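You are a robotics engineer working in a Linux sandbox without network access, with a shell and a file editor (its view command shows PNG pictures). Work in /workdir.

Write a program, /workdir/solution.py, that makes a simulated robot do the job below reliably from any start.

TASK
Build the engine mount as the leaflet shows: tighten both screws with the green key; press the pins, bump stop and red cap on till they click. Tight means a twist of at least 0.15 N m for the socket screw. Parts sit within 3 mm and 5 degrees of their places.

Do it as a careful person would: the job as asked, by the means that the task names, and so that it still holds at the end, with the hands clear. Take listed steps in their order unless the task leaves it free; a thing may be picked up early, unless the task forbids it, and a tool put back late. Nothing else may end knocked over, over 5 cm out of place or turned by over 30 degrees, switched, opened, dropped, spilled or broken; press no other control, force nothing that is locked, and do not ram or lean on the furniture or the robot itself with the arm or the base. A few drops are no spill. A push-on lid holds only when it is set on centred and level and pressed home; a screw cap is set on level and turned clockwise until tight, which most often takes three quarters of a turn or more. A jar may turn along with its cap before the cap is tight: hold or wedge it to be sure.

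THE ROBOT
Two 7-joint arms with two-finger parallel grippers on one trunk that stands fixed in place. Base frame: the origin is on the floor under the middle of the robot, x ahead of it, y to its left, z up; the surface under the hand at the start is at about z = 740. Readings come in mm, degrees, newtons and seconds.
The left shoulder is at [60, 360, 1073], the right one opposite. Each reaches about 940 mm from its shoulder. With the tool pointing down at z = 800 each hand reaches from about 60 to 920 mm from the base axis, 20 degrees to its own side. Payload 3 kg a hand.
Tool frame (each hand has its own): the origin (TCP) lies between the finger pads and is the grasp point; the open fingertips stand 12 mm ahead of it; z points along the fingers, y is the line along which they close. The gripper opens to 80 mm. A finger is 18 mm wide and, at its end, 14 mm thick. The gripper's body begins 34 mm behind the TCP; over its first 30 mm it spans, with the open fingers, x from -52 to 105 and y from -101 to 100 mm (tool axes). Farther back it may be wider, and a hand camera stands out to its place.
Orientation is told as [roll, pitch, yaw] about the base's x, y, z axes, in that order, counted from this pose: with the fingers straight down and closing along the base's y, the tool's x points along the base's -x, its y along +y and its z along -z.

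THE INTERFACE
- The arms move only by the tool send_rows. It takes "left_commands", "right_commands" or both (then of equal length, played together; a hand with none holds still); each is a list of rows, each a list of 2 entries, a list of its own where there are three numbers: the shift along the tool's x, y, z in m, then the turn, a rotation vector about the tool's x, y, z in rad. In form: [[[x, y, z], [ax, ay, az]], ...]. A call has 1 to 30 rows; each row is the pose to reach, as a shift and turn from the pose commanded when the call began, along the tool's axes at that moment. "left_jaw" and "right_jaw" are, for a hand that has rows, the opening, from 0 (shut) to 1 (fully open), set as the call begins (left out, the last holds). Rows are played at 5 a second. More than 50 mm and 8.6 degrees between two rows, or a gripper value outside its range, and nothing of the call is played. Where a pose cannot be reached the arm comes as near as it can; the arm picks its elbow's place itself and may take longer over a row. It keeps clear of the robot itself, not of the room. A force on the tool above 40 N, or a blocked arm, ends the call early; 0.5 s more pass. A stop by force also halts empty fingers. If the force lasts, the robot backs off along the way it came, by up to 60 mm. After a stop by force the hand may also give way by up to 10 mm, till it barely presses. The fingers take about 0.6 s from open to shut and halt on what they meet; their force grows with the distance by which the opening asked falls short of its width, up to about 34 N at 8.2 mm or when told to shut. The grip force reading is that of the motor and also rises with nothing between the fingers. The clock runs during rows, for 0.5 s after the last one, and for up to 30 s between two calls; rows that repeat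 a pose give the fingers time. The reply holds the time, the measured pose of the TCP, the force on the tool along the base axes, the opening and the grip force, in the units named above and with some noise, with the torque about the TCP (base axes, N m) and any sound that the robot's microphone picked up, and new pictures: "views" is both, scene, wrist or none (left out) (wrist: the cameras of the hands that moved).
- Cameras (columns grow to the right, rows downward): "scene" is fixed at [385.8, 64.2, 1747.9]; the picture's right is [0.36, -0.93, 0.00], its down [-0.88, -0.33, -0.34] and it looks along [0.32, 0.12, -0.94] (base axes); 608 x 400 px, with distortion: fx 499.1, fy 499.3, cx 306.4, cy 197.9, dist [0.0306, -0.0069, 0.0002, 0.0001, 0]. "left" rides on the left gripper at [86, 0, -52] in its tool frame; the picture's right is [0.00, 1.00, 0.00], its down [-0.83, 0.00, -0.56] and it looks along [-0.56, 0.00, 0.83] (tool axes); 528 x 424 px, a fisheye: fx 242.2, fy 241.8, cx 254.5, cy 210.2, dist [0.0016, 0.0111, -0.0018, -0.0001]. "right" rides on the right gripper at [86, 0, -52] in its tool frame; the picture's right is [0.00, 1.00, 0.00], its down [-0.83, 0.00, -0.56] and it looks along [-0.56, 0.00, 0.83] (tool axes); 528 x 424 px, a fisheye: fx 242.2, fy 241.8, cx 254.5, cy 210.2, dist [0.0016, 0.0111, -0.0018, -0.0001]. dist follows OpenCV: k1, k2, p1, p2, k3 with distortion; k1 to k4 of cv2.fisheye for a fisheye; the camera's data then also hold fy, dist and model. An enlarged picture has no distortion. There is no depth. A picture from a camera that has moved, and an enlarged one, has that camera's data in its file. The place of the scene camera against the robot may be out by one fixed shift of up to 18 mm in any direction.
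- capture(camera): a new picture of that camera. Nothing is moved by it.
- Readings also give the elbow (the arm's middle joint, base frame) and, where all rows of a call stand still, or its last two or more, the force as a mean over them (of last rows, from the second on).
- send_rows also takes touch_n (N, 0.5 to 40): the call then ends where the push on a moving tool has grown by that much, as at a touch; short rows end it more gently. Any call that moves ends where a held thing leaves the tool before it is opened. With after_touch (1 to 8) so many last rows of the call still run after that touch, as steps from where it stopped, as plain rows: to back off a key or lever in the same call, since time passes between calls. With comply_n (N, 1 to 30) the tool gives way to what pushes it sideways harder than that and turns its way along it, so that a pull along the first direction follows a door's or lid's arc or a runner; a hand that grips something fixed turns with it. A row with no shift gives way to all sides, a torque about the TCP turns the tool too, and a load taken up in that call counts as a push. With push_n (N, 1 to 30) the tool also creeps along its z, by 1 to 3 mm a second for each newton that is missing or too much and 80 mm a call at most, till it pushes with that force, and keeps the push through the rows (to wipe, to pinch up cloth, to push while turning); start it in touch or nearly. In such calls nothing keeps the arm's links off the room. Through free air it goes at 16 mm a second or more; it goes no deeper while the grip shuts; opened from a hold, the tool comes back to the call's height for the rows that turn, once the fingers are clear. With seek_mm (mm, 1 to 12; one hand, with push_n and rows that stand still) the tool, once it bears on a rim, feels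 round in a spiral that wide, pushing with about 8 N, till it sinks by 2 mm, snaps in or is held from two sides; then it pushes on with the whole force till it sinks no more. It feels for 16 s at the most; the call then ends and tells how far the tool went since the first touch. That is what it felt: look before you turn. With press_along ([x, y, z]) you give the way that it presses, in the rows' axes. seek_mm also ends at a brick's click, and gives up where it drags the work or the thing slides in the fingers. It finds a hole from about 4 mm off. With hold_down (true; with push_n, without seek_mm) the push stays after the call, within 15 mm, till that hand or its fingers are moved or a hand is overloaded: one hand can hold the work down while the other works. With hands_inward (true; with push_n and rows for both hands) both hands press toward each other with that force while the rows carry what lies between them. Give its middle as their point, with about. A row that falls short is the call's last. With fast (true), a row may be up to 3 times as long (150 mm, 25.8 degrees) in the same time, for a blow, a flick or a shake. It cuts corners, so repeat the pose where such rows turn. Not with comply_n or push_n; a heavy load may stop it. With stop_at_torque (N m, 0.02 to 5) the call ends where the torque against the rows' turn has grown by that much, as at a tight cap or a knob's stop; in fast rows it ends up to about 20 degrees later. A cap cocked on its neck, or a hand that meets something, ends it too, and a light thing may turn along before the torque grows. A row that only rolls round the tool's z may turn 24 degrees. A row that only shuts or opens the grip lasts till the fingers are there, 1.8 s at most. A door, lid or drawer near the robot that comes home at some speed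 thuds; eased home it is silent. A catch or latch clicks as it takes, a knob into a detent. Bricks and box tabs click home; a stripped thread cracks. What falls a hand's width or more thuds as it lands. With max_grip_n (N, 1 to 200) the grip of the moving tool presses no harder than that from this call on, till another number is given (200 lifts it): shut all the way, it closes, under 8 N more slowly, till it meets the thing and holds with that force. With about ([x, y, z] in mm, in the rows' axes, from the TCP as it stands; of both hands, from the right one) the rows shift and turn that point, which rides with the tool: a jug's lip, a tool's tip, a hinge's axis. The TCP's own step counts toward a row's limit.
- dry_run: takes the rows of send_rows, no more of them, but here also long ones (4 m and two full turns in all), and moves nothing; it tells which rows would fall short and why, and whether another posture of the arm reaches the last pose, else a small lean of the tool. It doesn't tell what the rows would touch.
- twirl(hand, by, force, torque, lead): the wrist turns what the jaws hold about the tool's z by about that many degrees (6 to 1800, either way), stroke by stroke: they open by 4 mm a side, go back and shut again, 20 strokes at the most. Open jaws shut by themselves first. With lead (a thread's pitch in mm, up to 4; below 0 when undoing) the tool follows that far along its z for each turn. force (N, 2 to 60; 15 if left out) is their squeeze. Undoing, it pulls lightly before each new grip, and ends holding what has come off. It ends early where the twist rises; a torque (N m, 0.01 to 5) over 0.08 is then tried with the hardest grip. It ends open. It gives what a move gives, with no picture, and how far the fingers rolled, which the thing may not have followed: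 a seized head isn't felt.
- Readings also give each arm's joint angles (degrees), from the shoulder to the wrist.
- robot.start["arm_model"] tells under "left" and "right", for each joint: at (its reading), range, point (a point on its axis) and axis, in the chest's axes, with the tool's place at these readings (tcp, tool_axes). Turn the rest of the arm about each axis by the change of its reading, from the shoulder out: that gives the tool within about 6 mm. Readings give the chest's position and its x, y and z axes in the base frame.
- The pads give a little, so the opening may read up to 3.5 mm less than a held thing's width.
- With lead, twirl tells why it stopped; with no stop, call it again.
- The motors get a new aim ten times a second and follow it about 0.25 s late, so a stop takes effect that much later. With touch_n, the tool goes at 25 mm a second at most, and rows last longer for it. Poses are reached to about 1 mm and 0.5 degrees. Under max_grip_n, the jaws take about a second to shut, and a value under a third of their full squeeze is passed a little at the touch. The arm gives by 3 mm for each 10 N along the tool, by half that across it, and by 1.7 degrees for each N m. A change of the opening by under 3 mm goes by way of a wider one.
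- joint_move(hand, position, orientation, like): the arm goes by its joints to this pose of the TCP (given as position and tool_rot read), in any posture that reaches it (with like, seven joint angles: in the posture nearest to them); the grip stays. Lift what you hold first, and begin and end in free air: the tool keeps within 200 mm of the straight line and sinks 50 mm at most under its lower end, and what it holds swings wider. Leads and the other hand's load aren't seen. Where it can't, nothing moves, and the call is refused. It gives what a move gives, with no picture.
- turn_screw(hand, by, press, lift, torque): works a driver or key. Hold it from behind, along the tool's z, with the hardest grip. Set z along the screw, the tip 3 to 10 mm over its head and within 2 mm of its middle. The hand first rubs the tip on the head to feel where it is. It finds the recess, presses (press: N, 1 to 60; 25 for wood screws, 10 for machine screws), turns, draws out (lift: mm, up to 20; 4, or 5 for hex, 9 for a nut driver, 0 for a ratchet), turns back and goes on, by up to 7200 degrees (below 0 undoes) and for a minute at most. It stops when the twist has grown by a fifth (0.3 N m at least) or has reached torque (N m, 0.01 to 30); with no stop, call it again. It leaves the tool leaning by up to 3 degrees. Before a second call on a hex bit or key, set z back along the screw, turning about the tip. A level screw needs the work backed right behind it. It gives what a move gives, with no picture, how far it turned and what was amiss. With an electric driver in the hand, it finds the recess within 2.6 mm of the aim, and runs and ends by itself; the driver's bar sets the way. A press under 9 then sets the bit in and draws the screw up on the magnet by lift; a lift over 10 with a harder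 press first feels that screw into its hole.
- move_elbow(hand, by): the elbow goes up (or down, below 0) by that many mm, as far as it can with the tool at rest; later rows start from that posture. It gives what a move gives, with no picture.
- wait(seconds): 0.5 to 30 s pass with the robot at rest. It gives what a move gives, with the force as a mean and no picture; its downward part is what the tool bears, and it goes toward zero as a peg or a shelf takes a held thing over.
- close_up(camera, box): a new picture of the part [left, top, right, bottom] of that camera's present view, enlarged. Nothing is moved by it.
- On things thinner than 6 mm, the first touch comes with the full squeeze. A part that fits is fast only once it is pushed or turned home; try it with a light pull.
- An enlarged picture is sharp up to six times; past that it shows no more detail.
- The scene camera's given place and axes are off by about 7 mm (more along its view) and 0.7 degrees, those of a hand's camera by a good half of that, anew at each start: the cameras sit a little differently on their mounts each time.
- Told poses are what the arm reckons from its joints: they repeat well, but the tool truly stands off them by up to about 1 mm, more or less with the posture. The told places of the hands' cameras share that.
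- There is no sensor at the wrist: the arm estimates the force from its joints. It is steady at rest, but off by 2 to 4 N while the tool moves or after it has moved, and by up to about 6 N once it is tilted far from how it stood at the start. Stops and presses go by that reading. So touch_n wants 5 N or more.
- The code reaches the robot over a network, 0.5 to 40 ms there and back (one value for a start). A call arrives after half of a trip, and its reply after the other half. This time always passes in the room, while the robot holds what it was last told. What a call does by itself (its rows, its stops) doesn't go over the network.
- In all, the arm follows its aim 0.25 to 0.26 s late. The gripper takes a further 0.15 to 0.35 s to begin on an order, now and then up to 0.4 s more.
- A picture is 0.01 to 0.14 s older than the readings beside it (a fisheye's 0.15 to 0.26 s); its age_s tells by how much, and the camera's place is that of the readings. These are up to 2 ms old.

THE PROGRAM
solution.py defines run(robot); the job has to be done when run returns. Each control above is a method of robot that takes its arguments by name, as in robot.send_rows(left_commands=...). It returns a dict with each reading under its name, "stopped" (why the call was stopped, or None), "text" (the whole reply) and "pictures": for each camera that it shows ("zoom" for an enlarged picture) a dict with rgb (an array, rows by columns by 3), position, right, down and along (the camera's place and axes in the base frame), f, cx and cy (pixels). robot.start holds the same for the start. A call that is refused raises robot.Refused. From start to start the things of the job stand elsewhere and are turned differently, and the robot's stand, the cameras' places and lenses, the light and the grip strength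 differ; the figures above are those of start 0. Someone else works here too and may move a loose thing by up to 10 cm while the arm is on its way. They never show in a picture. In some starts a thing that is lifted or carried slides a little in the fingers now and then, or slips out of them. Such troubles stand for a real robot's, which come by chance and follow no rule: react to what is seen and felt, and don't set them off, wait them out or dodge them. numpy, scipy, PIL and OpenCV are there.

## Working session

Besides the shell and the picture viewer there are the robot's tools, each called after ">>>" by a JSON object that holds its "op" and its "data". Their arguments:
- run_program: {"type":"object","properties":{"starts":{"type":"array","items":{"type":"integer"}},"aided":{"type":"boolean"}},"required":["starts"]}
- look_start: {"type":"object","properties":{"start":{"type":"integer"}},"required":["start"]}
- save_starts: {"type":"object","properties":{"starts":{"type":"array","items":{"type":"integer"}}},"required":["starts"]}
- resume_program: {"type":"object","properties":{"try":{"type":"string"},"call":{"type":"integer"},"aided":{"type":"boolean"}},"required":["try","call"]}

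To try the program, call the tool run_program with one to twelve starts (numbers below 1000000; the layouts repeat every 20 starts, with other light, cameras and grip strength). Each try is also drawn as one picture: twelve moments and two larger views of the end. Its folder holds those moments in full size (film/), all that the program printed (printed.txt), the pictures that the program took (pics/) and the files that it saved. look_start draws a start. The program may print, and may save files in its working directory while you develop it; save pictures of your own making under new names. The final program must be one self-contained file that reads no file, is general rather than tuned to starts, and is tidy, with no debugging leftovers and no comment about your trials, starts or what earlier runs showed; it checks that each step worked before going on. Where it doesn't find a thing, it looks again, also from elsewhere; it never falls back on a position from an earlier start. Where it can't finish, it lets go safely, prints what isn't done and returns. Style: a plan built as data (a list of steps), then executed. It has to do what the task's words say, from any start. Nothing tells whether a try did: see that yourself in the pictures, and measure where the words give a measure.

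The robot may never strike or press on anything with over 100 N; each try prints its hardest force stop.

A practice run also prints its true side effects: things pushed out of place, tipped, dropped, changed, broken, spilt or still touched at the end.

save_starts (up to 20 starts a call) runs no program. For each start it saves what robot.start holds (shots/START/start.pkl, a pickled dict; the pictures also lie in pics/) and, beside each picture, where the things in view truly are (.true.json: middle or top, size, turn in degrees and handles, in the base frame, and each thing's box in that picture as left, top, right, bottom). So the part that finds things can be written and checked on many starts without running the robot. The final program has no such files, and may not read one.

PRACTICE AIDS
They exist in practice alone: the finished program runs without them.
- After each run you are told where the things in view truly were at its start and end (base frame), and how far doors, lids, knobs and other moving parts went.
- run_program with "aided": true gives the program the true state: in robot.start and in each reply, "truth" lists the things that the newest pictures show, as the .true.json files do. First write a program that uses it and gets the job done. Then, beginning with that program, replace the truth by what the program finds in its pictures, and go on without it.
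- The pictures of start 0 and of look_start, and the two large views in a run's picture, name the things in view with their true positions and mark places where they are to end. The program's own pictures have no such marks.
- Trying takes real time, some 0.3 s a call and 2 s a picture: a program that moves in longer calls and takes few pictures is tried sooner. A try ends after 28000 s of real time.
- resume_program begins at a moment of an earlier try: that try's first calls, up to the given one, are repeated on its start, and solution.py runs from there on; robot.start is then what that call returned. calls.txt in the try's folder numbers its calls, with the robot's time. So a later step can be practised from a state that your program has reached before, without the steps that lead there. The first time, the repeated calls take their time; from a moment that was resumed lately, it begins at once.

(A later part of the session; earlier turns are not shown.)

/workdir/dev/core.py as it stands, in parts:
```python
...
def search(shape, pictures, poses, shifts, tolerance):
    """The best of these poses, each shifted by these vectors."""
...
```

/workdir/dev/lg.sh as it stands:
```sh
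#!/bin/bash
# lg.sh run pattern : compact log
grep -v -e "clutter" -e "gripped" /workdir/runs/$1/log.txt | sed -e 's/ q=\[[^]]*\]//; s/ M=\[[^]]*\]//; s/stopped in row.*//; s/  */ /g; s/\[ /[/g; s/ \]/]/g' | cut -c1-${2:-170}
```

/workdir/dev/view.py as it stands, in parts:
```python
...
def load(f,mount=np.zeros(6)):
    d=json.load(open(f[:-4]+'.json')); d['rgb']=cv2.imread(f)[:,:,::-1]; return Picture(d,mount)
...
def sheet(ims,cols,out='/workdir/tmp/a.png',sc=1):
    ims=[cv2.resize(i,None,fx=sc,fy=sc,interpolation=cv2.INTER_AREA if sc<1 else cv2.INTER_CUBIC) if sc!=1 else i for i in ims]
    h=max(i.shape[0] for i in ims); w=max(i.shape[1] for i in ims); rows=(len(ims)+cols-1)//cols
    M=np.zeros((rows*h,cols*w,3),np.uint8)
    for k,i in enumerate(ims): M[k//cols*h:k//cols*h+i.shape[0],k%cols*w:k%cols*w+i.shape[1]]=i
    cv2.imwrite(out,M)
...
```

>>> {"op": "run_program", "data": {"starts": [1,2,3,6], "aided": true}}

```text
start 1: the program ran to its end; ended at 586 s after 273 calls; force stops 0; side effects: none; picture: runs/035_start1/film.png
truly, at the start (base frame, mm): rubber ring middle [762.0, 39.0, 745.0], turned 105.0 degrees; rubber ring middle [743.0, 121.0, 745.0], turned 176.0 degrees; rubber ring middle [658.0, 0.0, 745.0], turned -46.0 degrees; rubber ring middle [587.0, 9.0, 745.0], turned -18.0 degrees; mount bush middle [746.0, -99.0, 756.0], turned 143.0 degrees; mount bush middle [906.0, -114.0, 756.0], turned -81.0 degrees; cast mount arm middle [659.0, -130.0, 756.0], turned -90.0 degrees; ribbed top plate middle [615.0, -341.0, 748.0], turned -79.0 degrees; socket screw middle [714.0, -341.0, 754.0], turned -90.0 degrees; socket screw middle [714.0, -385.0, 754.0], turned -90.0 degrees; locating pin middle [714.0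, -429.0, 761.0], turned -90.0 degrees; locating pin middle [762.0, -385.0, 761.0], turned -90.0 degrees; orange bump stop middle [762.0, -341.0, 761.0], turned -90.0 degrees; red thread cap middle [751.0, -480.0, 750.0], turned -52.0 degrees; green plug middle [770.0, 283.0, 763.0], turned 90.0 degrees; green t-handle key middle [858.0, -380.0, 792.0], turned -90.0 degrees
truly, at the end (base frame, mm): rubber ring middle [762.0, 39.0, 745.0], turned 105.0 degrees; rubber ring middle [776.0, -22.0, 745.0], turned 176.0 degrees; rubber ring middle [658.0, 0.0, 745.0], turned -46.0 degrees; rubber ring middle [587.0, 9.0, 745.0], turned -18.0 degrees; mount bush middle [746.0, -99.0, 756.0], turned 143.0 degrees; mount bush middle [906.0, -114.0, 756.0], turned -81.0 degrees; cast mount arm middle [658.0, -129.0, 756.0], turned -90.0 degrees; ribbed top plate middle [702.0, -259.0, 766.0], turned -78.0 degrees; socket screw middle [714.0, -341.0, 754.0], turned -90.0 degrees; socket screw middle [714.0, -385.0, 754.0], turned -90.0 degrees; locating pin middle [714.0, -429.0, 761.0], turned -90.0 degrees; locating pin middle [762.0, -385.0, 761.0], turned -90.0 degrees; orange bump stop middle [762.0, -341.0, 761.0], turned -90.0 degrees; red thread cap middle [751.0, -480.0, 750.0], turned -52.0 degrees; red plug middle [770.0, 447.0, 763.0], turned 90.0 degrees; red plug middle [770.0, 393.0, 763.0], turned 90.0 degrees
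dropped ring [([762, 39, 745], 0), ([776, -22, 745], 0), ([658, 0, 745], 0), ([587, 9, 745], 0)] call 90
  ready [[761.0, 38.0, 740.0], [658.0, -0.0, 740.0], [587.0, 9.0, 740.0], [776.0, -23.0, 740.0]]
dropped plate [([703, -257, 767], 18)] call 145
   the fingers met something beside the plate
   the fingers met something beside the plate
   the fingers met something beside the plate

start 2: the program ran to its end; ended at 1525 s after 668 calls; force stops 0; side effects: none; picture: runs/035_start2/film.png
truly, at the start (base frame, mm): rubber ring middle [733.0, -119.0, 745.0], turned -80.0 degrees; rubber ring middle [729.0, 18.0, 745.0], turned 64.0 degrees; rubber ring middle [635.0, 195.0, 745.0], turned 79.0 degrees; rubber ring middle [662.0, 120.0, 745.0], turned -23.0 degrees; mount bush middle [767.0, 94.0, 756.0], turned -23.0 degrees; mount bush middle [821.0, 84.0, 756.0], turned -60.0 degrees; cast mount arm middle [624.0, -91.0, 756.0], turned 177.0 degrees; ribbed top plate middle [684.0, -268.0, 748.0], turned -176.0 degrees; socket screw middle [714.0, -341.0, 754.0], turned -90.0 degrees; socket screw middle [714.0, -385.0, 754.0], turned -90.0 degrees; locating pin middle [714.0, -429.0, 761.0], turned -90.0 degrees; locating pin middle [762.0, -385.0, 761.0], turned -90.0 degrees; orange bump stop middle [762.0, -341.0, 761.0], turned -90.0 degrees; red thread cap middle [809.0, -550.0, 750.0], turned -139.0 degrees; green plug middle [770.0, 283.0, 763.0], turned 90.0 degrees; green plug middle [770.0, 337.0, 763.0], turned 90.0 degrees
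truly, at the end (base frame, mm): rubber ring middle [733.0, -119.0, 745.0], turned -80.0 degrees; rubber ring middle [729.0, 18.0, 745.0], turned 64.0 degrees; rubber ring middle [635.0, 195.0, 745.0], turned 79.0 degrees; rubber ring middle [662.0, 120.0, 745.0], turned -23.0 degrees; mount bush middle [767.0, 94.0, 756.0], turned -23.0 degrees; mount bush middle [821.0, 84.0, 756.0], turned -60.0 degrees; cast mount arm middle [725.0, -651.0, 756.0], turned -123.0 degrees; ribbed top plate middle [703.0, -190.0, 748.0], turned 134.0 degrees; socket screw middle [714.0, -341.0, 754.0], turned -90.0 degrees; socket screw middle [713.0, -384.0, 754.0], turned -90.0 degrees; locating pin middle [663.0, -232.0, 746.0], turned -45.0 degrees; locating pin middle [762.0, -385.0, 761.0], turned -90.0 degrees; orange bump stop middle [762.0, -341.0, 761.0], turned -90.0 degrees; red thread cap middle [809.0, -550.0, 750.0], turned -139.0 degrees; red plug middle [770.0, 447.0, 763.0], turned 90.0 degrees; red plug middle [770.0, 393.0, 763.0], turned 90.0 degrees
dropped plate [([743, -197, 761], 10)] call 88
  ready [[639.0, -522.0, 740.0]]
dropped cast arm [([697, -107, 764], 7)] call 184
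  ready [[744.0, -665.0, 740.0]]
dropped pin [([744, -374, 763], 90), ([762, -385, 761], 0)] call 291
   the pin is no longer where it was
   the pin is no longer where it was
   the pin was stopped on its way down

start 3: the program ran to its end; ended at 1361 s after 585 calls; force stops 0; side effects: none; picture: runs/035_start3/film.png
truly, at the start (base frame, mm): rubber ring middle [754.0, 166.0, 745.0], turned -11.0 degrees; rubber ring middle [873.0, 104.0, 745.0], turned -54.0 degrees; rubber ring middle [738.0, 249.0, 745.0], turned 77.0 degrees; rubber ring middle [788.0, 98.0, 745.0], turned -168.0 degrees; mount bush middle [874.0, 255.0, 756.0], turned -154.0 degrees; mount bush middle [713.0, 327.0, 756.0], turned 177.0 degrees; cast mount arm middle [671.0, -63.0, 756.0], turned 151.0 degrees; ribbed top plate middle [630.0, -257.0, 748.0], turned 92.0 degrees; socket screw middle [714.0, -241.0, 754.0], turned -90.0 degrees; socket screw middle [714.0, -285.0, 754.0], turned -90.0 degrees; locating pin middle [714.0, -329.0, 761.0], turned -90.0 degrees; locating pin middle [762.0, -285.0, 761.0], turned -90.0 degrees; orange bump stop middle [762.0, -241.0, 761.0], turned -90.0 degrees; red thread cap middle [651.0, 144.0, 750.0], turned 40.0 degrees; green t-handle key middle [858.0, -280.0, 792.0], turned -90.0 degrees
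truly, at the end (base frame, mm): rubber ring middle [754.0, 166.0, 745.0], turned -11.0 degrees; rubber ring middle [873.0, 104.0, 745.0], turned -54.0 degrees; rubber ring middle [738.0, 249.0, 745.0], turned 78.0 degrees; rubber ring middle [788.0, 98.0, 745.0], turned -168.0 degrees; mount bush middle [874.0, 255.0, 756.0], turned -154.0 degrees; mount bush middle [713.0, 327.0, 756.0], turned 177.0 degrees; cast mount arm middle [671.0, -64.0, 756.0], turned 150.0 degrees; ribbed top plate middle [630.0, -257.0, 748.0], turned 92.0 degrees; socket screw middle [714.0, -241.0, 754.0], turned -90.0 degrees; socket screw middle [713.0, -286.0, 754.0], turned -92.0 degrees; locating pin middle [714.0, -329.0, 761.0], turned 64.0 degrees; locating pin middle [762.0, -285.0, 761.0], turned -90.0 degrees; orange bump stop middle [762.0, -241.0, 761.0], turned -90.0 degrees; red thread cap middle [650.0, 78.0, 750.0], turned 63.0 degrees; green plug middle [770.0, 437.0, 763.0], turned 90.0 degrees; red plug middle [770.0, 493.0, 763.0], turned 90.0 degrees
dropped cast arm [([671, -64, 756], 0)] call 88
  ready [[658.0, -86.0, 740.0]]
dropped pin [([762, -327, 763], 90), ([762, -285, 761], 0)] call 145
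   the arm doesn't reach that far
   the arm doesn't reach that far
  ready [[762.0, -285.0, 756.0], [714.0, -329.0, 756.0]]
dropped cap [([631, 102, 750], 180)] call 371
   the hand was stopped on its way down
  ready [[650.0, 78.0, 740.0]]

start 6: the program ran to its end; ended at 940 s after 443 calls; force stops 0; side effects: none; picture: runs/035_start6/film.png
truly, at the start (base frame, mm): rubber ring middle [738.0, 28.0, 745.0], turned 162.0 degrees; rubber ring middle [839.0, 149.0, 745.0], turned 172.0 degrees; rubber ring middle [805.0, 314.0, 745.0], turned -115.0 degrees; rubber ring middle [640.0, 378.0, 745.0], turned -10.0 degrees; mount bush middle [731.0, -80.0, 756.0], turned 144.0 degrees; mount bush middle [750.0, 145.0, 756.0], turned -154.0 degrees; cast mount arm middle [638.0, 136.0, 756.0], turned 79.0 degrees; ribbed top plate middle [620.0, -223.0, 748.0], turned 176.0 degrees; socket screw middle [714.0, -191.0, 754.0], turned -90.0 degrees; socket screw middle [714.0, -235.0, 754.0], turned -90.0 degrees; locating pin middle [714.0, -279.0, 761.0], turned -90.0 degrees; locating pin middle [762.0, -235.0, 761.0], turned -90.0 degrees; orange bump stop middle [762.0, -191.0, 761.0], turned -90.0 degrees; red thread cap middle [860.0, -311.0, 750.0], turned 16.0 degrees; green t-handle key middle [858.0, -230.0, 792.0], turned -90.0 degrees; green plug middle [770.0, 433.0, 763.0], turned 90.0 degrees
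truly, at the end (base frame, mm): rubber ring middle [738.0, 28.0, 745.0], turned 162.0 degrees; rubber ring middle [839.0, 149.0, 745.0], turned 172.0 degrees; rubber ring middle [805.0, 314.0, 745.0], turned -115.0 degrees; rubber ring middle [640.0, 378.0, 745.0], turned -10.0 degrees; mount bush middle [731.0, -80.0, 756.0], turned 144.0 degrees; mount bush middle [662.0, 20.0, 756.0], turned -85.0 degrees; cast mount arm middle [638.0, 136.0, 756.0], turned 79.0 degrees; ribbed top plate middle [620.0, -223.0, 748.0], turned 176.0 degrees; socket screw middle [714.0, -191.0, 754.0], turned -90.0 degrees; socket screw middle [714.0, -236.0, 754.0], turned 179.0 degrees; locating pin middle [714.0, -279.0, 761.0], turned -90.0 degrees; locating pin middle [762.0, -235.0, 761.0], turned -90.0 degrees; orange bump stop middle [762.0, -191.0, 761.0], turned -90.0 degrees; red thread cap middle [651.0, -163.0, 750.0], turned -155.0 degrees; green plug middle [770.0, 487.0, 763.0], turned 90.0 degrees; green plug middle [770.0, 433.0, 763.0], turned 90.0 degrees
dropped cap [([844, -290, 748], 90)] call 89
  ready [[650.0, -164.0, 740.0]]
dropped screw [([714, -191, 754], 0), ([731, -202, 766], 0)] call 200
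  ready [[714.0, -191.0, 756.0], [714.0, -236.0, 756.0]]
dropped bush [([731, -80, 756], 0), ([698, 97, 754], 90)] call 299
  ready [[730.0, -80.0, 740.0], [662.0, 19.0, 740.0]]
```

```bash
cd /workdir; for s in 1 2; do echo "--- $s"; dev/lg.sh 035_start$s 200 | sed -n '/DROPPED/,$p' | grep -v -e "] found" -e "] tray" -e "let go" | awk '!(/seek/ && c++%3)' | tail -n 62; done
```

```text
--- 1
[90] == DROPPED ring [([762, 39, 745], 0), ([776, -22, 745], 0), ([658, 0, 745], 0), ([587, 9, 745], 0)] 04:21:11
[92] OFF AIM [np.float64(700.0), np.float64(470.0), np.float64(1010.0), 180, 0] [-2.6 7.3 -24.6] [-0.1 0. 0.] | p=[697.4 477.3 985.4] F=[-0.8 0.9 0.6] w=80.0 
[129] seek ring [774.95 -23.58 750.] 0.93 [775.74 -22.76 740.38] 1.18 -134.47 740.00 #5
[133] pick plate <r c101 t20 w14 tip7 turn90 1.00> [614.75 -342.88 740.] [0.18 -0.37 -0.] 0.48 0.00 #8
[138] reference [-0.05 0.34 -0.] 0.72 #9 TRUE [1.78 -0.19 0.5] tilt 0 vs 0
[141] SOUND heard thud
[145] == DROPPED plate [([703, -257, 767], 18)] 04:23:02
[180] seek plate [707.84 -254.75 750.] 0.86 [703.59 -256.08 759.43] 19.37 -126.16 740.00 #11
[180] turnover plate 0.95 <r c188 t10 w40 tip1.5 turn90 1.00> <r c188 t10 w40 tip1.5 turn90 1.00> 0 (array([638., -522., 740.]), True)
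[184] pick plate <r c188 t10 w40 tip1.5 turn90 1.00> [701.05 -259.31 763.7] [0. 0.25 0.] 0.68 0.00 #14
[186] TROUBLE the fingers met something beside the plate
[188] OFF AIM [430. -460. 1040. 180. 0.] [0.7 -2.1 -2.1] [0.5 0.1 0.2] | p=[430.7 -462.1 1037.9] F=[0.8 1.9 -2.1] w=47.9 
[223] seek plate [707.58 -255.52 750.] 0.86 [703.45 -257.02 759.09] 18.33 -122.50 740.00 #16
[223] turnover plate 0.95 <r c189 t10 w40 tip1.5 turn90 1.00> <r c189 t10 w40 tip1.5 turn90 1.00> 0 (array([638., -522., 740.]), True)
[227] pick plate <r c189 t10 w40 tip1.5 turn90 1.00> [702.01 -259.71 763.43] [0.75 0.75 0.] 0.71 0.00 #19
[229] TROUBLE the fingers met something beside the plate
[265] seek plate [707.33 -255.69 750.] 0.86 [703.26 -257.21 758.69] 18.13 -123.26 740.00 #21
[265] turnover plate 0.95 <r c189 t10 w40 tip1.5 turn90 1.00> <r c189 t10 w40 tip1.5 turn90 1.00> 0 (array([638., -522., 740.]), True)
[269] pick plate <r c189 t10 w40 tip1.5 turn90 1.00> [701.54 -259.84 763.05] [0.5 0.75 0.] 0.70 0.00 #24
[271] TROUBLE the fingers met something beside the plate
[273] OFF AIM [430. -460. 1040. 180. 0.] [1.1 -2.3 -2.] [0.5 -0.2 0.2] | p=[431.1 -462.3 1038.] F=[1.1 0.8 -0.9] w=47.9 
--- 2
[88] == DROPPED plate [([743, -197, 761], 10)] 04:21:07
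[123] seek plate [744.89 -201.3 750.] 0.92 [744.75 -197.96 751.91] 10.38 174.29 740.00 #5
[123] turnover plate 0.95 <r c174 t0 w14 tip1.5 turn0 1.00> <r c174 t10 w14 tip1.5 turn0 1.00> 0 (array([638., -522., 740.]), True)
[127] pick plate <r c174 t0 w14 tip1.5 turn0 1.00> [741.42 -197.73 756.69] [-1. 0. 0.] 0.95 0.00 #8
[132] reference [-0.06 0.16 -0.] 0.88 #9 TRUE [-0.71 0.11 0.63] tilt 11 vs 0
[137] in hand [-0.47 -0.34 -0.] [0.15 -0.15 -0.08] 0.62 0.57 0.69 #10 TRUE [-0.67 -0.23 0.14] tilt 1 vs 0
[139] lowered True [0.98 -0.58 5.96] | p=[639.4 -523. 758.8] F=[-0.1 -1.2 -1.3] w=13.7 
[172] pick cast arm <r c177 t20 w20 tip15.5 turn270 1.00> [622.41 -115.58 740.] [-0.55 0.03 -0.] 0.65 0.00 #12
[177] reference [0.21 0.67 -0.] 0.81 #13 TRUE [-0.2 0.06 -0.14] tilt 0 vs 0
[180] SOUND heard thud
[184] == DROPPED cast arm [([697, -107, 764], 7)] 04:24:12
[219] seek cast arm [694.19 -132.55 750.] 0.87 [696.95 -132.26 746.35] 6.82 173.38 746.35 #15
[219] turnover cast arm 0.95 <r c176 t5 w20 tip1.5 turn180 1.00> <r c236 t12 w20 tip1.5 turn180 1.00> 0 (array([746., -666., 740.]), True)
[223] pick cast arm <r c176 t5 w20 tip1.5 turn180 1.00> [694.11 -131.71 760.19] [-0.25 0.25 0.] 0.91 0.00 #18
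[228] reference [-0.2 0.2 0.] 0.90 #19 TRUE [-0.31 -0.25 1.91] tilt 7 vs 0
[233] in hand [-0.15 0.25 0.] [0.01 0.32 -0.28] 0.58 0.58 0.57 #20 TRUE [-0.45 0.2 1.42] tilt 0 vs 1
[235] lowered True [0.2 0.26 4.45] | p=[746.5 -665.3 766.6] F=[-1. -1.1 -1.9] w=22.0 
[239] OFF AIM [430. -460. 1040. 180. 0.] [0.3 -4.2 1.2] [0.4 0. 0.2] | p=[430.3 -464.2 1041.2] F=[0.5 -0.5 -0.8] w=33.8 
[274] seek ring [733.33 -119.58 750.] 0.96 [733.29 -119.24 740.35] 1.08 -51.70 740.00 #22
[278] pick pin <r c150 t20 w13 tip3 turn0 0.99> [713.79 -428.52 756.] [-0.55 0.26 -0.] 0.70 0.00 #25
[283] reference [0.18 -0.13 -0.] 0.58 #26 TRUE [-0.42 0.05 0.5] tilt 0 vs 0
[287] SOUND heard thud
[291] == DROPPED pin [([744, -374, 763], 90), ([762, -385, 761], 0)] 04:28:07
[326] seek pin [743. -378. 750.] 0.70 [741.73 -377.8 762.31] 76.19 49.15 756.00 #28
[326] turnover pin 0.13 <r c184 t15 w24 tip1.5 turn135 0.27> <r c135 t15 w24 tip1.5 turn135 0.83> 0 (array([701.5 , -198. , 740.22]), False)
[330] pick pin <r c184 t15 w24 tip1.5 turn135 0.27> [745.31 -371.92 756.22] [-1.5 0. 0.] 0.45 0.00 #31
[335] reference [-2.82 -0.83 0.] 0.31 #32 TRUE [-5.93 -0.21 -0.38] tilt 91 vs 0
[340] lowered True [-0.01 0.19 5.28] | p=[695.9 -196. 754.5] F=[-1.4 -1.4 -0.8] w=12.2 
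[378] seek pin [696.5 -198. 750.] 0.69 [699.3 -198.75 746.55] 90.25 -46.39 740.00 #34
[378] turnover pin 0.90 <r c134 t10 w13 tip3 turn180 0.99> <r c225 t10 w13 tip3 turn180 0.99> 0 (array([664.47, -231.53, 740.]), False)
[382] pick pin <r c134 t10 w13 tip3 turn180 0.99> [704.57 -204.29 740.] [-0.25 0.25 0.] 0.69 0.00 #37
[387] reference [-0.07 -0.02 -0.] 0.87 #38 TRUE [-0.69 -0.24 0.48] tilt 90 vs 0
[392] lowered True [0.57 1.22 5.7] | p=[664.9 -230.8 756.1] F=[-0.1 -0.6 -1.] w=11.5 
[439] seek pin [692. -502.5 750.] 0.47 [688.86 -522.85 746.5] 89.82 33.45 740.00 #40
[448] seek pin [651.5 -499.5 750.] 0.52 [636.59 -521.82 753.56] 74.16 177.28 747.19 #43
[457] seek pin [594.5 -516. 750.] 0.44 [588.4 -514.47 747.49] 65.45 151.50 740.00 #46
[466] seek pin [684.5 -546. 750.] 0.48 [687.56 -531.36 746.8] 91.41 -46.94 740.00 #49
[475] seek pin [551. -112.5 750.] 0.35 [540.15 -112.56 750.65] 97.65 98.00 742.57 #52
[475] turnover pin 0.30 <r c177 t10 w13 tip1.5 turn0 0.32> <r c360 t10 w13 tip1.5 turn0 0.70> 0 (array([701.5 , -198. , 740.02]), False)
[479] pick pin <r c177 t10 w13 tip1.5 turn0 0.32> [627.15 -521.21 747.75] [-1.75 0.25 0.] 0.21 0.00 #55
[479] TROUBLE the pin is no longer where it was
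[524] seek pin [690.5 -502.5 750.] 0.47 [689.04 -522.61 746.48] 85.69 33.31 740.00 #57
[533] seek pin [654.5 -499.5 750.] 0.54 [647.72 -523.13 756.22] 83.72 177.36 749.77 #60
[542] seek pin [594.5 -516. 750.] 0.44 [588.71 -521.23 747.02] 92.46 -145.73 740.00 #63
[551] seek pin [681.5 -546. 750.] 0.51 [687.61 -531.39 746.5] 89.39 -47.80 740.00 #66
[560] seek pin [629. -538.5 750.] 0.49 [635.76 -520.15 756.] 80.26 -177.22 749.60 #69
[560] turnover pin 0.32 <r c162 t30 w16 tip1.5 turn345 0.51> <r c75 t30 w16 tip1.5 turn345 0.70> 0 (array([698. , -194.5, 740.]), False)
[564] pick pin <r c162 t30 w16 tip1.5 turn345 0.51> [639.02 -522.02 749.77] [-0.75 0.75 0.] 0.22 0.00 #72
[564] TROUBLE the pin is no longer where it was
[609] seek pin [651.5 -499.5 750.] 0.52 [638.25 -522.07 756.82] 92.33 -11.70 749.82 #74
[618] seek pin [692. -502.5 750.] 0.45 [688.79 -522.85 746.58] 90.39 33.34 740.00 #77
[627] seek pin [594.5 -516. 750.] 0.46 [632.99 -534.56 757.62] 103.73 166.65 748.30 #80
[636] seek pin [684.5 -546. 750.] 0.49 [687.79 -531.33 746.83] 91.52 -46.81 740.00 #83
[645] seek pin [632. -540. 750.] 0.52 [637.98 -522.58 757.12] 89.96 166.21 750.62 #86
[645] turnover pin 0.40 <r c166 t30 w13 tip3 turn0 0.45> <r c135 t30 w13 tip3 turn0 0.99> 0 (array([695.53, -195.53, 740.]), False)
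[649] pick pin <r c166 t30 w13 tip3 turn0 0.45> [631.21 -521.92 750.62] [1. -1.25 0.] 0.30 0.00 #89
[654] reference [2.13 -1.16 0.] 0.45 #90 TRUE [-90.92 -163.81 3.77] tilt 0 vs 0
[658] TROUBLE the pin was stopped on its way down
```

```bash
cd /workdir && for s in 3 6; do echo "--- $s"; dev/lg.sh 035_start$s 200 | sed -n '/DROPPED/,$p' | grep -v -e "] found" -e "] tray" -e "let go" | awk '!(/seek/ && c++%3)' | sed -e 's/np.float64(\([-0-9]*\)[.0-9]*)/\1/g' | tail -n 62; done
```

```text
--- 3
[88] == DROPPED cast arm [([671, -64, 756], 0)] 04:21:08
[89] OFF AIM [430. -460. 1040. 180. 0.] [-32.6 -4.8 -57.8] [0.1 -0.4 0.] | p=[397.4 -464.8 982.2] F=[0.8 0.3 -1.1] w=0.0 
[128] seek cast arm [658.32 -86.01 750.] 0.82 [658.46 -85.58 740.] 0.83 -79.53 740.00 #5
[132] pick pin <r c140 t20 w13 tip3 turn0 0.99> [713.59 -329.42 756.] [-0.65 0.14 -0.] 0.69 0.00 #8
[137] reference [0.19 0.19 -0.] 0.66 #9 TRUE [-0.04 -0.11 0.5] tilt 0 vs 0
[141] SOUND heard thud
[145] == DROPPED pin [([762, -327, 763], 90), ([762, -285, 761], 0)] 04:23:20
[180] seek pin [765.5 -330. 750.] 0.64 [765.8 -324.91 762.49] 89.29 -134.34 756.00 #11
[189] seek pin [947. -261. 750.] 0.45 [954.98 -266.58 749.64] 41.87 158.26 740.00 #14
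[198] seek pin [918.5 -247.5 750.] 0.47 [936.94 -235.52 747.35] 94.04 94.58 740.00 #17
[209] seek pin [530. 450. 750.] 0.37 [531.56 425.77 768.97] 68.23 107.22 761.85 #20
[212] OFF AIM [913, -116, 880, 195, 0] [-72.28 -44.18 7.2] [0.17 0.15 -1.7] | p=[841.6 -160.3 887.2] F=[0
[212] TROUBLE the arm doesn't reach that far
[214] OFF AIM [430. -460. 1040. 180. 0.] [-82.1 -30.3 8.2] [0.1 0.1 -1.5] | p=[347.9 -490.3 1048.2] F=[-0.7 0.5 -1.5] w=79.8 
[249] seek pin [765.5 -330. 750.] 0.60 [767.2 -326.75 756.27] 113.04 -139.73 745.33 #24
[258] seek pin [945.5 -261. 750.] 0.46 [947.4 -262.5 769.81] 21.14 26.42 759.30 #27
[259] OFF AIM [912, -116, 880, 195, 0] [-70.18 -47.18 -0.5] [-0.36 -0.19 -1.7] | p=[842.2 -163.3 879.5] F
[259] TROUBLE the arm doesn't reach that far
[261] OFF AIM [430. -460. 1040. 180. 0.] [-80.9 -30.6 -0.3] [0.1 -0.2 -1.8] | p=[349.1 -490.6 1039.7] F=[-1.3 0.8 -1.] w=79.8 
[296] seek pin [765.5 -328.5 750.] 0.69 [765.11 -324.68 762.5] 89.60 -134.67 756.00 #31
[296] turnover pin 0.58 <r c45 t50 w13 tip3 turn180 0.85> <r c310 t-40 w13 tip3 turn180 0.99> 6 (array([714.22, -329.46, 756.]), True)
[300] pick pin <r c45 t50 w13 tip3 turn180 0.85> [759.99 -330.37 756.] [0.5 0. 0.] 0.60 0.00 #34
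[305] reference [0.89 -0.16 -0.] 0.69 #35 TRUE [1.01 -0.85 0.65] tilt 90 vs 0
[311] in hand [-1.55 0.15 -0.] [0. -0. -0.] 0.92 0.93 0.95 #36 TRUE [0. 0.64 0.99] tilt 0 vs 0
[313] lowered False [-0.42 0.66 1.95] | p=[722.1 -338.6 775.9] F=[-1.9 1.1 3.8] w=11.8 
[314] felt [-1.3 -0.5 -5.3] | p=[720.8 -339.1 770.6] F=[0.6 -0.7 0.6] w=11.8 the right tool went since the : [-1.6, -0.6, -4.9] 
[315] lowered False [-1.84 0.42 -0.07] | p=[720.7 -338.8 773.9] F=[-1.1 0.2 -0.4] w=11.8 
[319] STOP 
[320] STOP 
[321] STOP stopped (right hand): the arm was blocked; the commanded pose is now the measured one
[325] STOP 
[327] STOP stopped (right hand): the arm was blocked; the commanded pose is now the measured one
[331] STOP 
[332] STOP 
[333] STOP stopped (right hand): the arm was blocked; the commanded pose is now the measured one
[358] pick cap <l c60 t20 w15 tip6 turn0 1.00> [652.01 144.24 740.] [0.13 -0.17 -0.] 0.69 0.00 #38
[363] reference [-0.36 -0.4 -0.] 0.75 #39 TRUE [-1.63 0.08 0.4] tilt 0 vs 1
[371] == DROPPED cap [([631, 102, 750], 180)] 04:31:52
[407] seek cap [631.24 101.61 750.] 0.88 [631.15 101.85 761.16] 177.99 106.64 740.00 #41
[407] turnover cap 0.33 <l c-10 t-35 w15 tip3 turn0 0.99> <l c45 t55 w15 tip3 turn0 0.86> 16 (array([701.18, 105.18, 740.]), False)
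[411] pick cap <l c-10 t-35 w15 tip3 turn0 0.99> [633. 101.6 740.] [2. -0.75 0.] 0.78 0.00 #44
[416] reference [-0.14 -0.01 -0.] 0.64 #45 TRUE [-1.86 -0.22 0.33] tilt 180 vs 0
[421] lowered False [0.3 -0.54 0.22] | p=[693.3 96.4 763.9] F=[-1.2 -4.9 2.4] w=14.5 hardest press of base, trunk o: 87 N stops so far: 8
[460] seek cap [772.61 554.1 750.] 0.62 [762.71 547.56 763.82] 5.18 -175.36 763.19 #47
[469] seek cap [696.5 100.5 750.] 0.81 [691.79 94.5 747.49] 89.54 45.27 740.00 #50
[469] turnover cap 0.90 <l c45 t10 w15 tip3 turn0 0.99> <l c90 t10 w15 tip3 turn0 0.99> 0 (array([722. , 58.5, 740.]), False)
[473] pick cap <l c45 t10 w15 tip3 turn0 0.99> [702.84 105.66 740.] [0.5 0.5 0.] 0.69 0.00 #53
[478] reference [-0.79 -0.2 -0.] 0.75 #54 TRUE [-0.8 -0.03 0.49] tilt 90 vs 0
[480] SOUND heard thud
[481] STOP 
[481] TROUBLE the hand was stopped on its way down
[518] seek bush [890. 253.5 750.] 0.75 [874.96 254.62 740.19] 0.85 130.05 740.00 #56
[527] seek cap [720.12 230.55 750.] 0.88 [717.3 219.47 745.96] 56.59 71.47 740.00 #59
[527] turnover cap 0.31 <l c251 t50 w15 tip1.5 turn180 0.33> <l c-10 t-7 w15 tip1.5 turn180 1.00> 0 (array([650., 78., 740.]), True)
[531] pick cap <l c251 t50 w15 tip1.5 turn180 0.33> [720.53 230.84 746.22] [-0.75 -0.5 0.] 0.83 0.00 #62
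[536] reference [0.17 0.02 -0.] 0.80 #63 TRUE [0.37 -0.07 0.26] tilt 58 vs 0
[542] in hand [0.36 -0.2 -0.] [0. 0. 0.] 0.94 0.94 0.94 #64 TRUE [0.15 -0.12 0.25] tilt 2 vs 0
[544] lowered True [0.29 -0.43 5.75] | p=[654.6 77. 761.9] F=[-0.3 -0.5 2.6] w=14.1 hardest press of base, trunk o: 87 N stops so far: 8 
[548] OFF AIM [700, 470, 1010, 180, 0] [2.4 -0.9 0.] [-0. -0.1 -0.3] | p=[702.4 469.1 1010.] F=[0. -2.1 2.2] w=79.8 hardest press of base, trunk o: 87 N stops
[583] seek bush [890. 253.5 750.] 0.75 [874.41 254.92 740.04] 0.18 83.62 740.00 #66
--- 6
[89] == DROPPED cap [([844, -290, 748], 90)] 04:21:11
[126] seek cap [771.07 606.3 750.] 0.61 [763.25 596.31 763.18] 9.03 170.22 762.08 #5
[137] seek cap [833. -291. 750.] 0.87 [846.53 -280.17 747.46] 87.20 -105.45 740.00 #8
[137] turnover cap 0.67 <r c75 t50 w15 tip3 turn180 0.99> <r c270 t-40 w15 tip3 turn180 0.99> 6 (array([650., -162., 740.]), True)
[141] pick cap <r c75 t50 w15 tip3 turn180 0.99> [842.79 -294.36 740.19] [0.25 0.25 0.] 0.83 0.00 #11
[146] reference [-0.34 0.13 -0.] 0.80 #12 TRUE [-0.24 1. -0.09] tilt 90 vs 0
[152] in hand [-1.66 0.17 -0.] [0. 0. 0.] 0.80 0.81 0.73 #13 TRUE [-0.99 -0.23 0.29] tilt 1 vs 0
[154] lowered False [0.45 0.23 0.19] | p=[650.5 -173.4 763.9] F=[1.4 -0.5 2.7] w=13.9 
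[187] pick screw <r c100 t20 w13 tip1 turn0 0.46> [714.15 -234.62 756.] [0.06 0.32 0.] 0.69 0.00 #15
[192] reference [0.11 0.2 0.] 0.51 #16 TRUE [-0.34 0.23 0.] tilt 0 vs 0
[196] SOUND heard thud
[200] == DROPPED screw [([714, -191, 754], 0), ([731, -202, 766], 0)] 04:24:53
[235] seek screw [735.5 -205.5 750.] 0.87 [731.45 -202.23 768.04] 0.63 77.61 756.00 #18
[235] turnover screw 0.83 <r c190 t10 w13 tip3 turn0 1.00> <r c100 t10 w13 tip3 turn0 0.98> 2 (array([714.17, -234.89, 756.]), True)
[239] pick screw <r c190 t10 w13 tip3 turn0 1.00> [730.96 -202.43 765.03] [-0.5 -0.25 0.] 0.59 0.00 #21
[244] reference [-0.3 0.38 -0.] 0.53 #22 TRUE [-0.93 0.6 0.07] tilt 0 vs 0
[249] in hand [0.26 -0.08 -0.] [0. 0. -0.] 0.58 0.61 0.44 #23 TRUE [0.2 0.13 0.36] tilt 0 vs 0
[251] lowered False [0.43 -0.32 0.84] | p=[714.4 -234.6 772.4] F=[0.1 -1.8 -0.5] w=12.1 
[286] pick bush <l c70 t20 w28 tip14 turn0 1.00> [750.24 144.46 740.] [0.77 0.79 -0.] 0.81 0.00 #25
[291] reference [0.02 -0.23 -0.] 0.91 #26 TRUE [0.67 -0.22 -0.] tilt 0 vs 0
[299] == DROPPED bush [([731, -80, 756], 0), ([698, 97, 754], 90)] 04:28:09
[337] seek bush [693.5 88.5 750.] 0.73 [705.25 110.1 753.93] 87.69 -118.05 740.00 #28
[337] turnover bush 0.63 <l c152 t0 w33 tip1.5 turn270 0.98> <l c0 t0 w33 tip1.5 turn270 1.00> 0 (array([746. , 154. , 746.73]), False)
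[343] pick bush <l c152 t0 w33 tip1.5 turn270 0.98> [694.6 93.47 746.73] [-1.25 1. 0.] 0.68 0.00 #31
[348] reference [0.39 -0.17 -0.] 0.66 #32 TRUE [-1.75 -1.2 -0.73] tilt 90 vs 0
[353] lowered True [1.54 0.72 6.07] | p=[741.5 150.9 760.3] F=[-0.7 0.6 1.1] w=31.6 
[357] OFF AIM [700, 470, 1010, 180, 0] [2.8 0.4 0.3] [-0. -0.4 -0.3] | p=[702.8 470.4 1010.3] F=[-0.1 0.1 0.4] w=79.7 
[392] seek bush [747.5 141. 750.] 0.73 [746.03 134.62 753.95] 88.57 89.91 740.00 #34
[392] turnover bush 0.84 <l c90 t-35 w28 tip1.5 turn0 1.00> <l c50 t55 w28 tip1.5 turn0 0.98> 2 (array([662., 18., 740.]), True)
[396] pick bush <l c90 t-35 w28 tip1.5 turn0 1.00> [746.06 157.36 746.45] [0. 2.75 0.] 0.90 0.00 #37
[401] reference [1.95 -0.37 -0.] 0.66 #38 TRUE [-2.46 -0.31 -0.55] tilt 90 vs 0
[406] in hand SLID [1.17 -0.07 -4.56] [0. -1.13 0.] 0.70 0.60 1.00 #39 TRUE [2.06 -0.12 -4.59] tilt 1 vs 0
[411] in hand [0.07 0.09 0.] [0. 0. -0.] 1.00 1.00 1.00 #40 TRUE [1.24 0.15 0.05] tilt 0 vs 0
[413] lowered False [0.18 0.55 -0.96] | p=[655.9 11.5 763.7] F=[-0.9 -0.4 3.5] w=27.3 
```

```bash
cd /workdir && grep -E "^\[(30[0-9]|31[0-9]|32[0-9]|33[0-5]|48[01])\]" runs/035_start3/log.txt | grep -v "] found" | cut -c1-420; sed -n '311,334p' runs/035_start3/calls.txt | cut -c1-220; ls runs/035_start3 runs/035_start3/film
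```

```text
[300] pick pin <r c45 t50 w13 tip3 turn180 0.85> [ 759.99 -330.37  756.  ] [0.5 0.  0. ] 0.60 0.00 #34
[303] gripped | p=[ 757.  -332.8  773.6] F=[-0.3 -0.4  1. ] M=[-0.03  0.26  0.25] w=11.8 q=[ 131  -69 -127  108   14   -1   90] 
[305] reference [ 0.89 -0.16 -0.  ] 0.69 #35 TRUE [ 1.01 -0.85  0.65] tilt 90 vs 0
[311] in hand  [-1.55  0.15 -0.  ] [ 0. -0. -0.] 0.92 0.93 0.95 #36 TRUE [0.   0.64 0.99] tilt 0 vs 0
[313] lowered False [-0.42  0.66  1.95] | p=[ 722.1 -338.6  775.9] F=[-1.9  1.1  3.8] M=[ 0.21 -0.07  0.04] w=11.8 q=[ 139  -89 -109   61  -43   91 -116] 
[314] felt [-1.3 -0.5 -5.3] | p=[ 720.8 -339.1  770.6] F=[ 0.6 -0.7  0.6] M=[ 0.14 -0.09 -0.03] w=11.8 q=[ 139  -90 -109   60  -44   92 -118] the right tool went since the : [-1.6, -0.6, -4.9] stopped in row 3 (right hand): it sank and bears again, or is held from two sides; the commanded pose is now the measured one
[315] lowered False [-1.84  0.42 -0.07] | p=[ 720.7 -338.8  773.9] F=[-1.1  0.2 -0.4] M=[ 0.02 -0.15 -0.09] w=11.8 q=[ 139  -87 -112   62  -40   90 -118] 
[316] let go | p=[ 721.  -339.   774.2] F=[-1.1 -0.8  0.9] M=[-0.13 -0.03 -0.15] w=26.9 q=[ 139  -87 -112   62  -40   90 -118] 
[319] STOP stopped in row 5 (right hand): the arm was blocked; the commanded pose is now the measured one
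[320] STOP stopped in row 2 (right hand): the arm was blocked (forearm on something outside); the commanded pose is now the measured one
[321] STOP stopped (right hand): the arm was blocked; the commanded pose is now the measured one
[325] STOP stopped in row 2 (right hand): the arm was blocked; the commanded pose is now the measured one
[327] STOP stopped (right hand): the arm was blocked; the commanded pose is now the measured one
[331] STOP stopped in row 4 (right hand): the arm was blocked; the commanded pose is now the measured one
[332] STOP stopped in row 2 (right hand): the arm was blocked (forearm on something outside); the commanded pose is now the measured one
[333] STOP stopped (right hand): the arm was blocked; the commanded pose is now the measured one
[480] SOUND heard thud
[481] STOP stopped in row 1 (left hand): the held thing left the tool; the commanded pose is now the measured one
[481] TROUBLE the hand was stopped on its way down
311 718.4 s close_up
312 720.1 s send_rows
313 721.4 s send_rows
314 729.2 s send_rows
315 730.6 s send_rows
316 732.3 s send_rows
317 734.7 s send_rows
318 736.2 s send_rows
319 738.4 s send_rows
320 739.9 s send_rows
321 741.6 s joint_move
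322 744.0 s send_rows
323 745.3 s wait
324 745.4 s close_up
325 746.3 s send_rows
326 747.7 s send_rows
327 749.1 s joint_move
328 751.1 s send_rows
329 752.4 s wait
330 752.4 s close_up
331 753.6 s send_rows
332 755.8 s send_rows
333 756.8 s joint_move
334 758.8 s send_rows
runs/035_start3:
calls.txt
film
film.png
log.txt
looks.pkl
pics
printed.txt
solution.py
state1.pkl
state2.pkl
state3.pkl
state4.pkl
v001_map.png
v004_map.png
v010_map.png
v023_map.png
v030_map.png
v037_map.png
v040_map.png
v046_map.png
v055_map.png
v065_map.png

runs/035_start3/film:
00_0s.png
01_38s.png
02_78s.png
03_149s.png
04_198s.png
05_312s.png
06_397s.png
07_568s.png
08_729s.png
09_1004s.png
10_1207s.png
11_1361s.png
```

```bash
cd /workdir && cat runs/035_start3/printed.txt; python3 - <<'E'
import cv2
im=cv2.imread('runs/035_start3/film/08_729s.png'); print(im.shape); cv2.imwrite('tmp/a.png',im)
E
grep -h -o "q=\[[^]]*\]" runs/033_start*/log.txt | tr -d 'q=[]' | python3 -c "
import sys,numpy as np
q=np.array([l.split() for l in sys.stdin],float); print(len(q)); print(np.percentile(q,[0,1,50,99,100],axis=0))"; python3 - <<'E'
import pickle
s=pickle.load(open('/workdir/shots/0/start.pkl','rb'))
for j in s['arm_model']['right']['joints'] if 'joints' in s['arm_model']['right'] else [s['arm_model']['right']]: print(j)
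E
```

```text
dropped cast arm [([671, -64, 756], 0)] call 88
  ready [[658.0, -86.0, 740.0]]
dropped pin [([762, -327, 763], 90), ([762, -285, 761], 0)] call 145
   the arm doesn't reach that far
   the arm doesn't reach that far
  ready [[762.0, -285.0, 756.0], [714.0, -329.0, 756.0]]
dropped cap [([631, 102, 750], 180)] call 371
   the hand was stopped on its way down
  ready [[650.0, 78.0, 740.0]]
(400, 640, 3)
1175
[[ -39.    -30.   -130.     41.    -95.      5.   -202.  ]
 [ -25.     37.    -53.     46.    -74.     14.   -191.  ]
 [  21.     61.      2.     64.     11.     42.    -75.  ]
 [  53.     82.26   46.    115.     74.     76.     95.  ]
 [ 111.     90.     60.    151.    107.     92.    108.  ]]
{'at': [7.55, -5.95, 5.43, 132.39, 0.69, 53.56, 12.54], 'range': [[-164.0, 164.0], [-99.0, 99.0], [-164.0, 164.0], [6.0, 174.0], [-164.0, 164.0], [-33.0, 179.0], [-209.0, 119.0]], 'point': [[60.0, -360.0, 0.0], [60.0, -360.0, 0.0], [27.5, -364.3, 314.3], [107.5, -345.8, 322.8], [456.6, -267.2, 160.9], [456.6, -267.2, 160.9], [542.4, -248.1, 53.9]], 'axis': [[0.0, 0.0, 1.0], [-0.1313, 0.9913, 0.0], [-0.1027, -0.0136, 0.9946], [-0.2241, 0.9745, -0.0098], [0.785, 0.1745, -0.5944], [-0.2171, 0.9761, -0.0002], [-0.0005, -0.0003, -1.0]], 'slides': [False, False, False, False, False, False, False], 'tcp': [542.4, -248.2, -46.1], 'tool_axes': [[-1.0, 0.0, 0.0005], [0.0, 1.0, -0.0003], [-0.0005, -0.0003, -1.0]]}
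```

View /workdir/tmp/a.png

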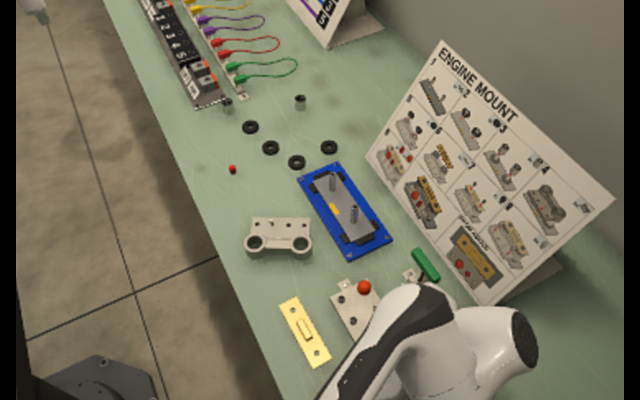

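```bash
cd /workdir && grep -E "OFF AIM" runs/035_start3/log.txt | sed -e 's/np.float64(\([-0-9]*\)[.0-9]*)/\1/g' | cut -c1-520; grep -H -E "q=\[" runs/03[1345]_start*/log.txt | python3 -c "
import sys,re
last=None
for l in sys.stdin:
    q=list(map(int,re.search(r'q=\[([^]]*)',l)[1].split()))
    if abs(q[2])>58 or q[1]>88:
        k=l.split(':')[0]
        if (k,q[0]//20)!=last: print(l[5:60],re.search(r'p=\[[^]]*',l)[0],q)
        last=(k,q[0]//20)
"
```

```text
[89] OFF AIM [ 430. -460. 1040.  180.    0.] [-32.6  -4.8 -57.8] [ 0.1 -0.4  0. ] | p=[ 397.4 -464.8  982.2] F=[ 0.8  0.3 -1.1] M=[-0.05 -0.08 -0.07] w=0.0 q=[  0 -29 -19 160 -12  47  -8] 
[212] OFF AIM [913, -116, 880, 195, 0] [-72.28 -44.18   7.2 ] [ 0.17  0.15 -1.7 ] | p=[ 841.6 -160.3  887.2] F=[0.2 0.6 0.4] M=[-0.07 -0.13  0.22] w=79.8 q=[15 74 -4 26  4 80  0] right hand out of reach, appro: row 16 (row 16: the arm is stretched; short by 8.0 mm and 0.0 degrees)
[214] OFF AIM [ 430. -460. 1040.  180.    0.] [-82.1 -30.3   8.2] [ 0.1  0.1 -1.5] | p=[ 347.9 -490.3 1048.2] F=[-0.7  0.5 -1.5] M=[-0.21 -0.15  0.07] w=79.8 q=[ 23 -57 -43 157 -36  74   9] 
[259] OFF AIM [912, -116, 880, 195, 0] [-70.18 -47.18  -0.5 ] [-0.36 -0.19 -1.7 ] | p=[ 842.2 -163.3  879.5] F=[0.1 0.7 0.6] M=[-0.08 -0.04  0.06] w=79.8 q=[ 21  79 -32  22  31  82  -4] right hand out of reach, appro: row 10 (row 10: the arm is stretched; short by 9.0 mm and 0.0 degrees)
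[261] OFF AIM [ 430. -460. 1040.  180.    0.] [-80.9 -30.6  -0.3] [ 0.1 -0.2 -1.8] | p=[ 349.1 -490.6 1039.7] F=[-1.3  0.8 -1. ] M=[-0.01 -0.27 -0.09] w=79.8 q=[ 25 -57 -45 158 -38  74  10] 
[548] OFF AIM [700, 470, 1010, 180, 0] [ 2.4 -0.9  0. ] [-0.  -0.1 -0.3] | p=[ 702.4  469.1 1010. ] F=[ 0.  -2.1  2.2] M=[ 0.08 -0.23  0.02] w=79.8 q=[ 11  23 -24  99  10  60 -16] hardest press of base, trunk o: 87 N stops so far: 8
031_start21/log.txt:[159] gripped | p=[ 906.6 -112.9  7 p=[ 906.6 -112.9  776.8 [-3, 90, 43, 41, -47, 22, -185]
031_start21/log.txt:[169] lowered False [-0.06  0.62  2 p=[ 818.3 -203.4  807.4 [39, 77, -60, 70, 104, 80, 66]
031_start21/log.txt:[187] gripped | p=[ 683.5 -128.5  7 p=[ 683.5 -128.5  769.5 [68, 74, -66, 97, 95, 74, 61]
031_start21/log.txt:[196] lowered False [0.11 0.03 1.8  p=[ 817.9 -158.5  799.7 [42, 84, -67, 57, 92, 80, 74]
031_start21/log.txt:[237] gripped | p=[586.8   9.9 756. p=[586.8   9.9 756.4 [85, 78, -68, 100, 99, 78, 54]
031_start21/log.txt:[247] lowered False [ 0.73 -0.24  1 p=[ 818.1 -203.7  818.5 [51, 85, -71, 61, 57, 67, -112]
031_start21/log.txt:[290] gripped | p=[ 714.6 -339.8  7 p=[ 714.6 -339.8  773.  [39, 69, -59, 97, 101, 86, 44]
031_start25/log.txt:[1109] gripped | p=[ 717.2 -291.1   p=[ 717.2 -291.1  830.2 [-147, -64, 134, 69, 39, 89, -192]
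031_start25/log.txt:[1175] OFF AIM [ 430. -460. 1040.   p=[ 431.5 -461.9 1042.6 [-92, -69, 63, 145, 56, 88, -61]
031_start25/log.txt:[1202] gripped | p=[ 717.2 -290.4   p=[ 717.2 -290.4  830.  [-142, -70, 123, 67, 50, 94, -196]
031_start27/log.txt:[317] gripped | p=[891.8  70.5 756. p=[891.8  70.5 756.6 [8, 89, 26, 38, -44, 18, -163]
031_start34/log.txt:[112] gripped | p=[734.7 194.5 757. p=[734.7 194.5 757.9 [20, 89, 40, 42, -68, 21, -153]
031_start34/log.txt:[361] lowered False [0.67 0.32 0.1  p=[867.6 -14.6 842.4 [-6, 86, 60, 51, -54, 31, -200]
031_start37/log.txt:[1051] OFF AIM [ 430. -460. 1040.   p=[ 428.6 -459.9 1036.7 [117, 39, -134, 150, 30, 62, -40]
031_start37/log.txt:[1085] gripped | p=[ 856.4 -329.3   p=[ 856.4 -329.3  830.8 [149, -66, -134, 77, -69, 37, 39]
031_start37/log.txt:[1225] OFF AIM [ 430. -460. 1040.   p=[ 428.9 -461.4 1036.6 [57, -64, -62, 147, -54, 82, 28]
031_start37/log.txt:[1259] gripped | p=[ 856.3 -329.3   p=[ 856.3 -329.3  830.3 [143, -74, -122, 77, -82, 44, 42]
031_start37/log.txt:[1326] OFF AIM [ 430. -460. 1040.   p=[ 428.4 -458.  1035.8 [56, -63, -62, 147, -52, 80, 28]
031_start39/log.txt:[293] OFF AIM [np.float64(700.0), n p=[695.  298.6 959.7 [-62, 99, 103, 105, -87, 90, -209]
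033_start36/log.txt:[265] gripped | p=[ 617.6 -371.6  7 p=[ 617.6 -371.6  761.3 [51, 67, -64, 109, 79, 78, 13]
033_start40/log.txt:[981] OFF AIM [ 430. -460. 1040.  1 p=[ 433.  -460.8 1041.  [111, 41, -130, 148, 34, 66, -43]
033_start43/log.txt:[663] tight 0.58 | p=[ 820.  -107.5 p=[ 820.  -107.5  922.6 [60, 71, -64, 69, 42, 54, 47]
033_start44/log.txt:[280] gripped | p=[861.7 -17.6 759. p=[861.7 -17.6 759.5 [3, 90, 46, 41, -48, 28, -189]
033_start54/log.txt:[111] gripped | p=[733.9 195.1 757. p=[733.9 195.1 757.3 [20, 90, 41, 43, -70, 21, -152]
033_start54/log.txt:[203] lowered False [0.65 0.41 1.43 p=[ 864.4 -108.6  797.2 [-8, 86, 59, 46, -58, 52, -197]
034_start69/log.txt:[401] OFF AIM [ 430.  460. 1040.  1 p=[322.4 467.  980.1 [-81, -78, 61, 166, 59, 85, -69]
035_start3/log.txt:[303] gripped | p=[ 757.  -332.8  77 p=[ 757.  -332.8  773.6 [131, -69, -127, 108, 14, -1, 90]
```

```bash
cd /workdir && python3 - <<'E'
import cv2,glob,numpy as np,sys
sys.path.insert(0,'dev')
from view import sheet
ims=[]
for s in (0,5,9,14,17,19):
    for c in ('left','right'):
        ims.append(cv2.resize(cv2.imread(glob.glob(f'shots/{s}/pics/*{c}.png')[0]),(316,254),interpolation=cv2.INTER_AREA))
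sheet(ims,4)
E
```

```text
(no output)
```

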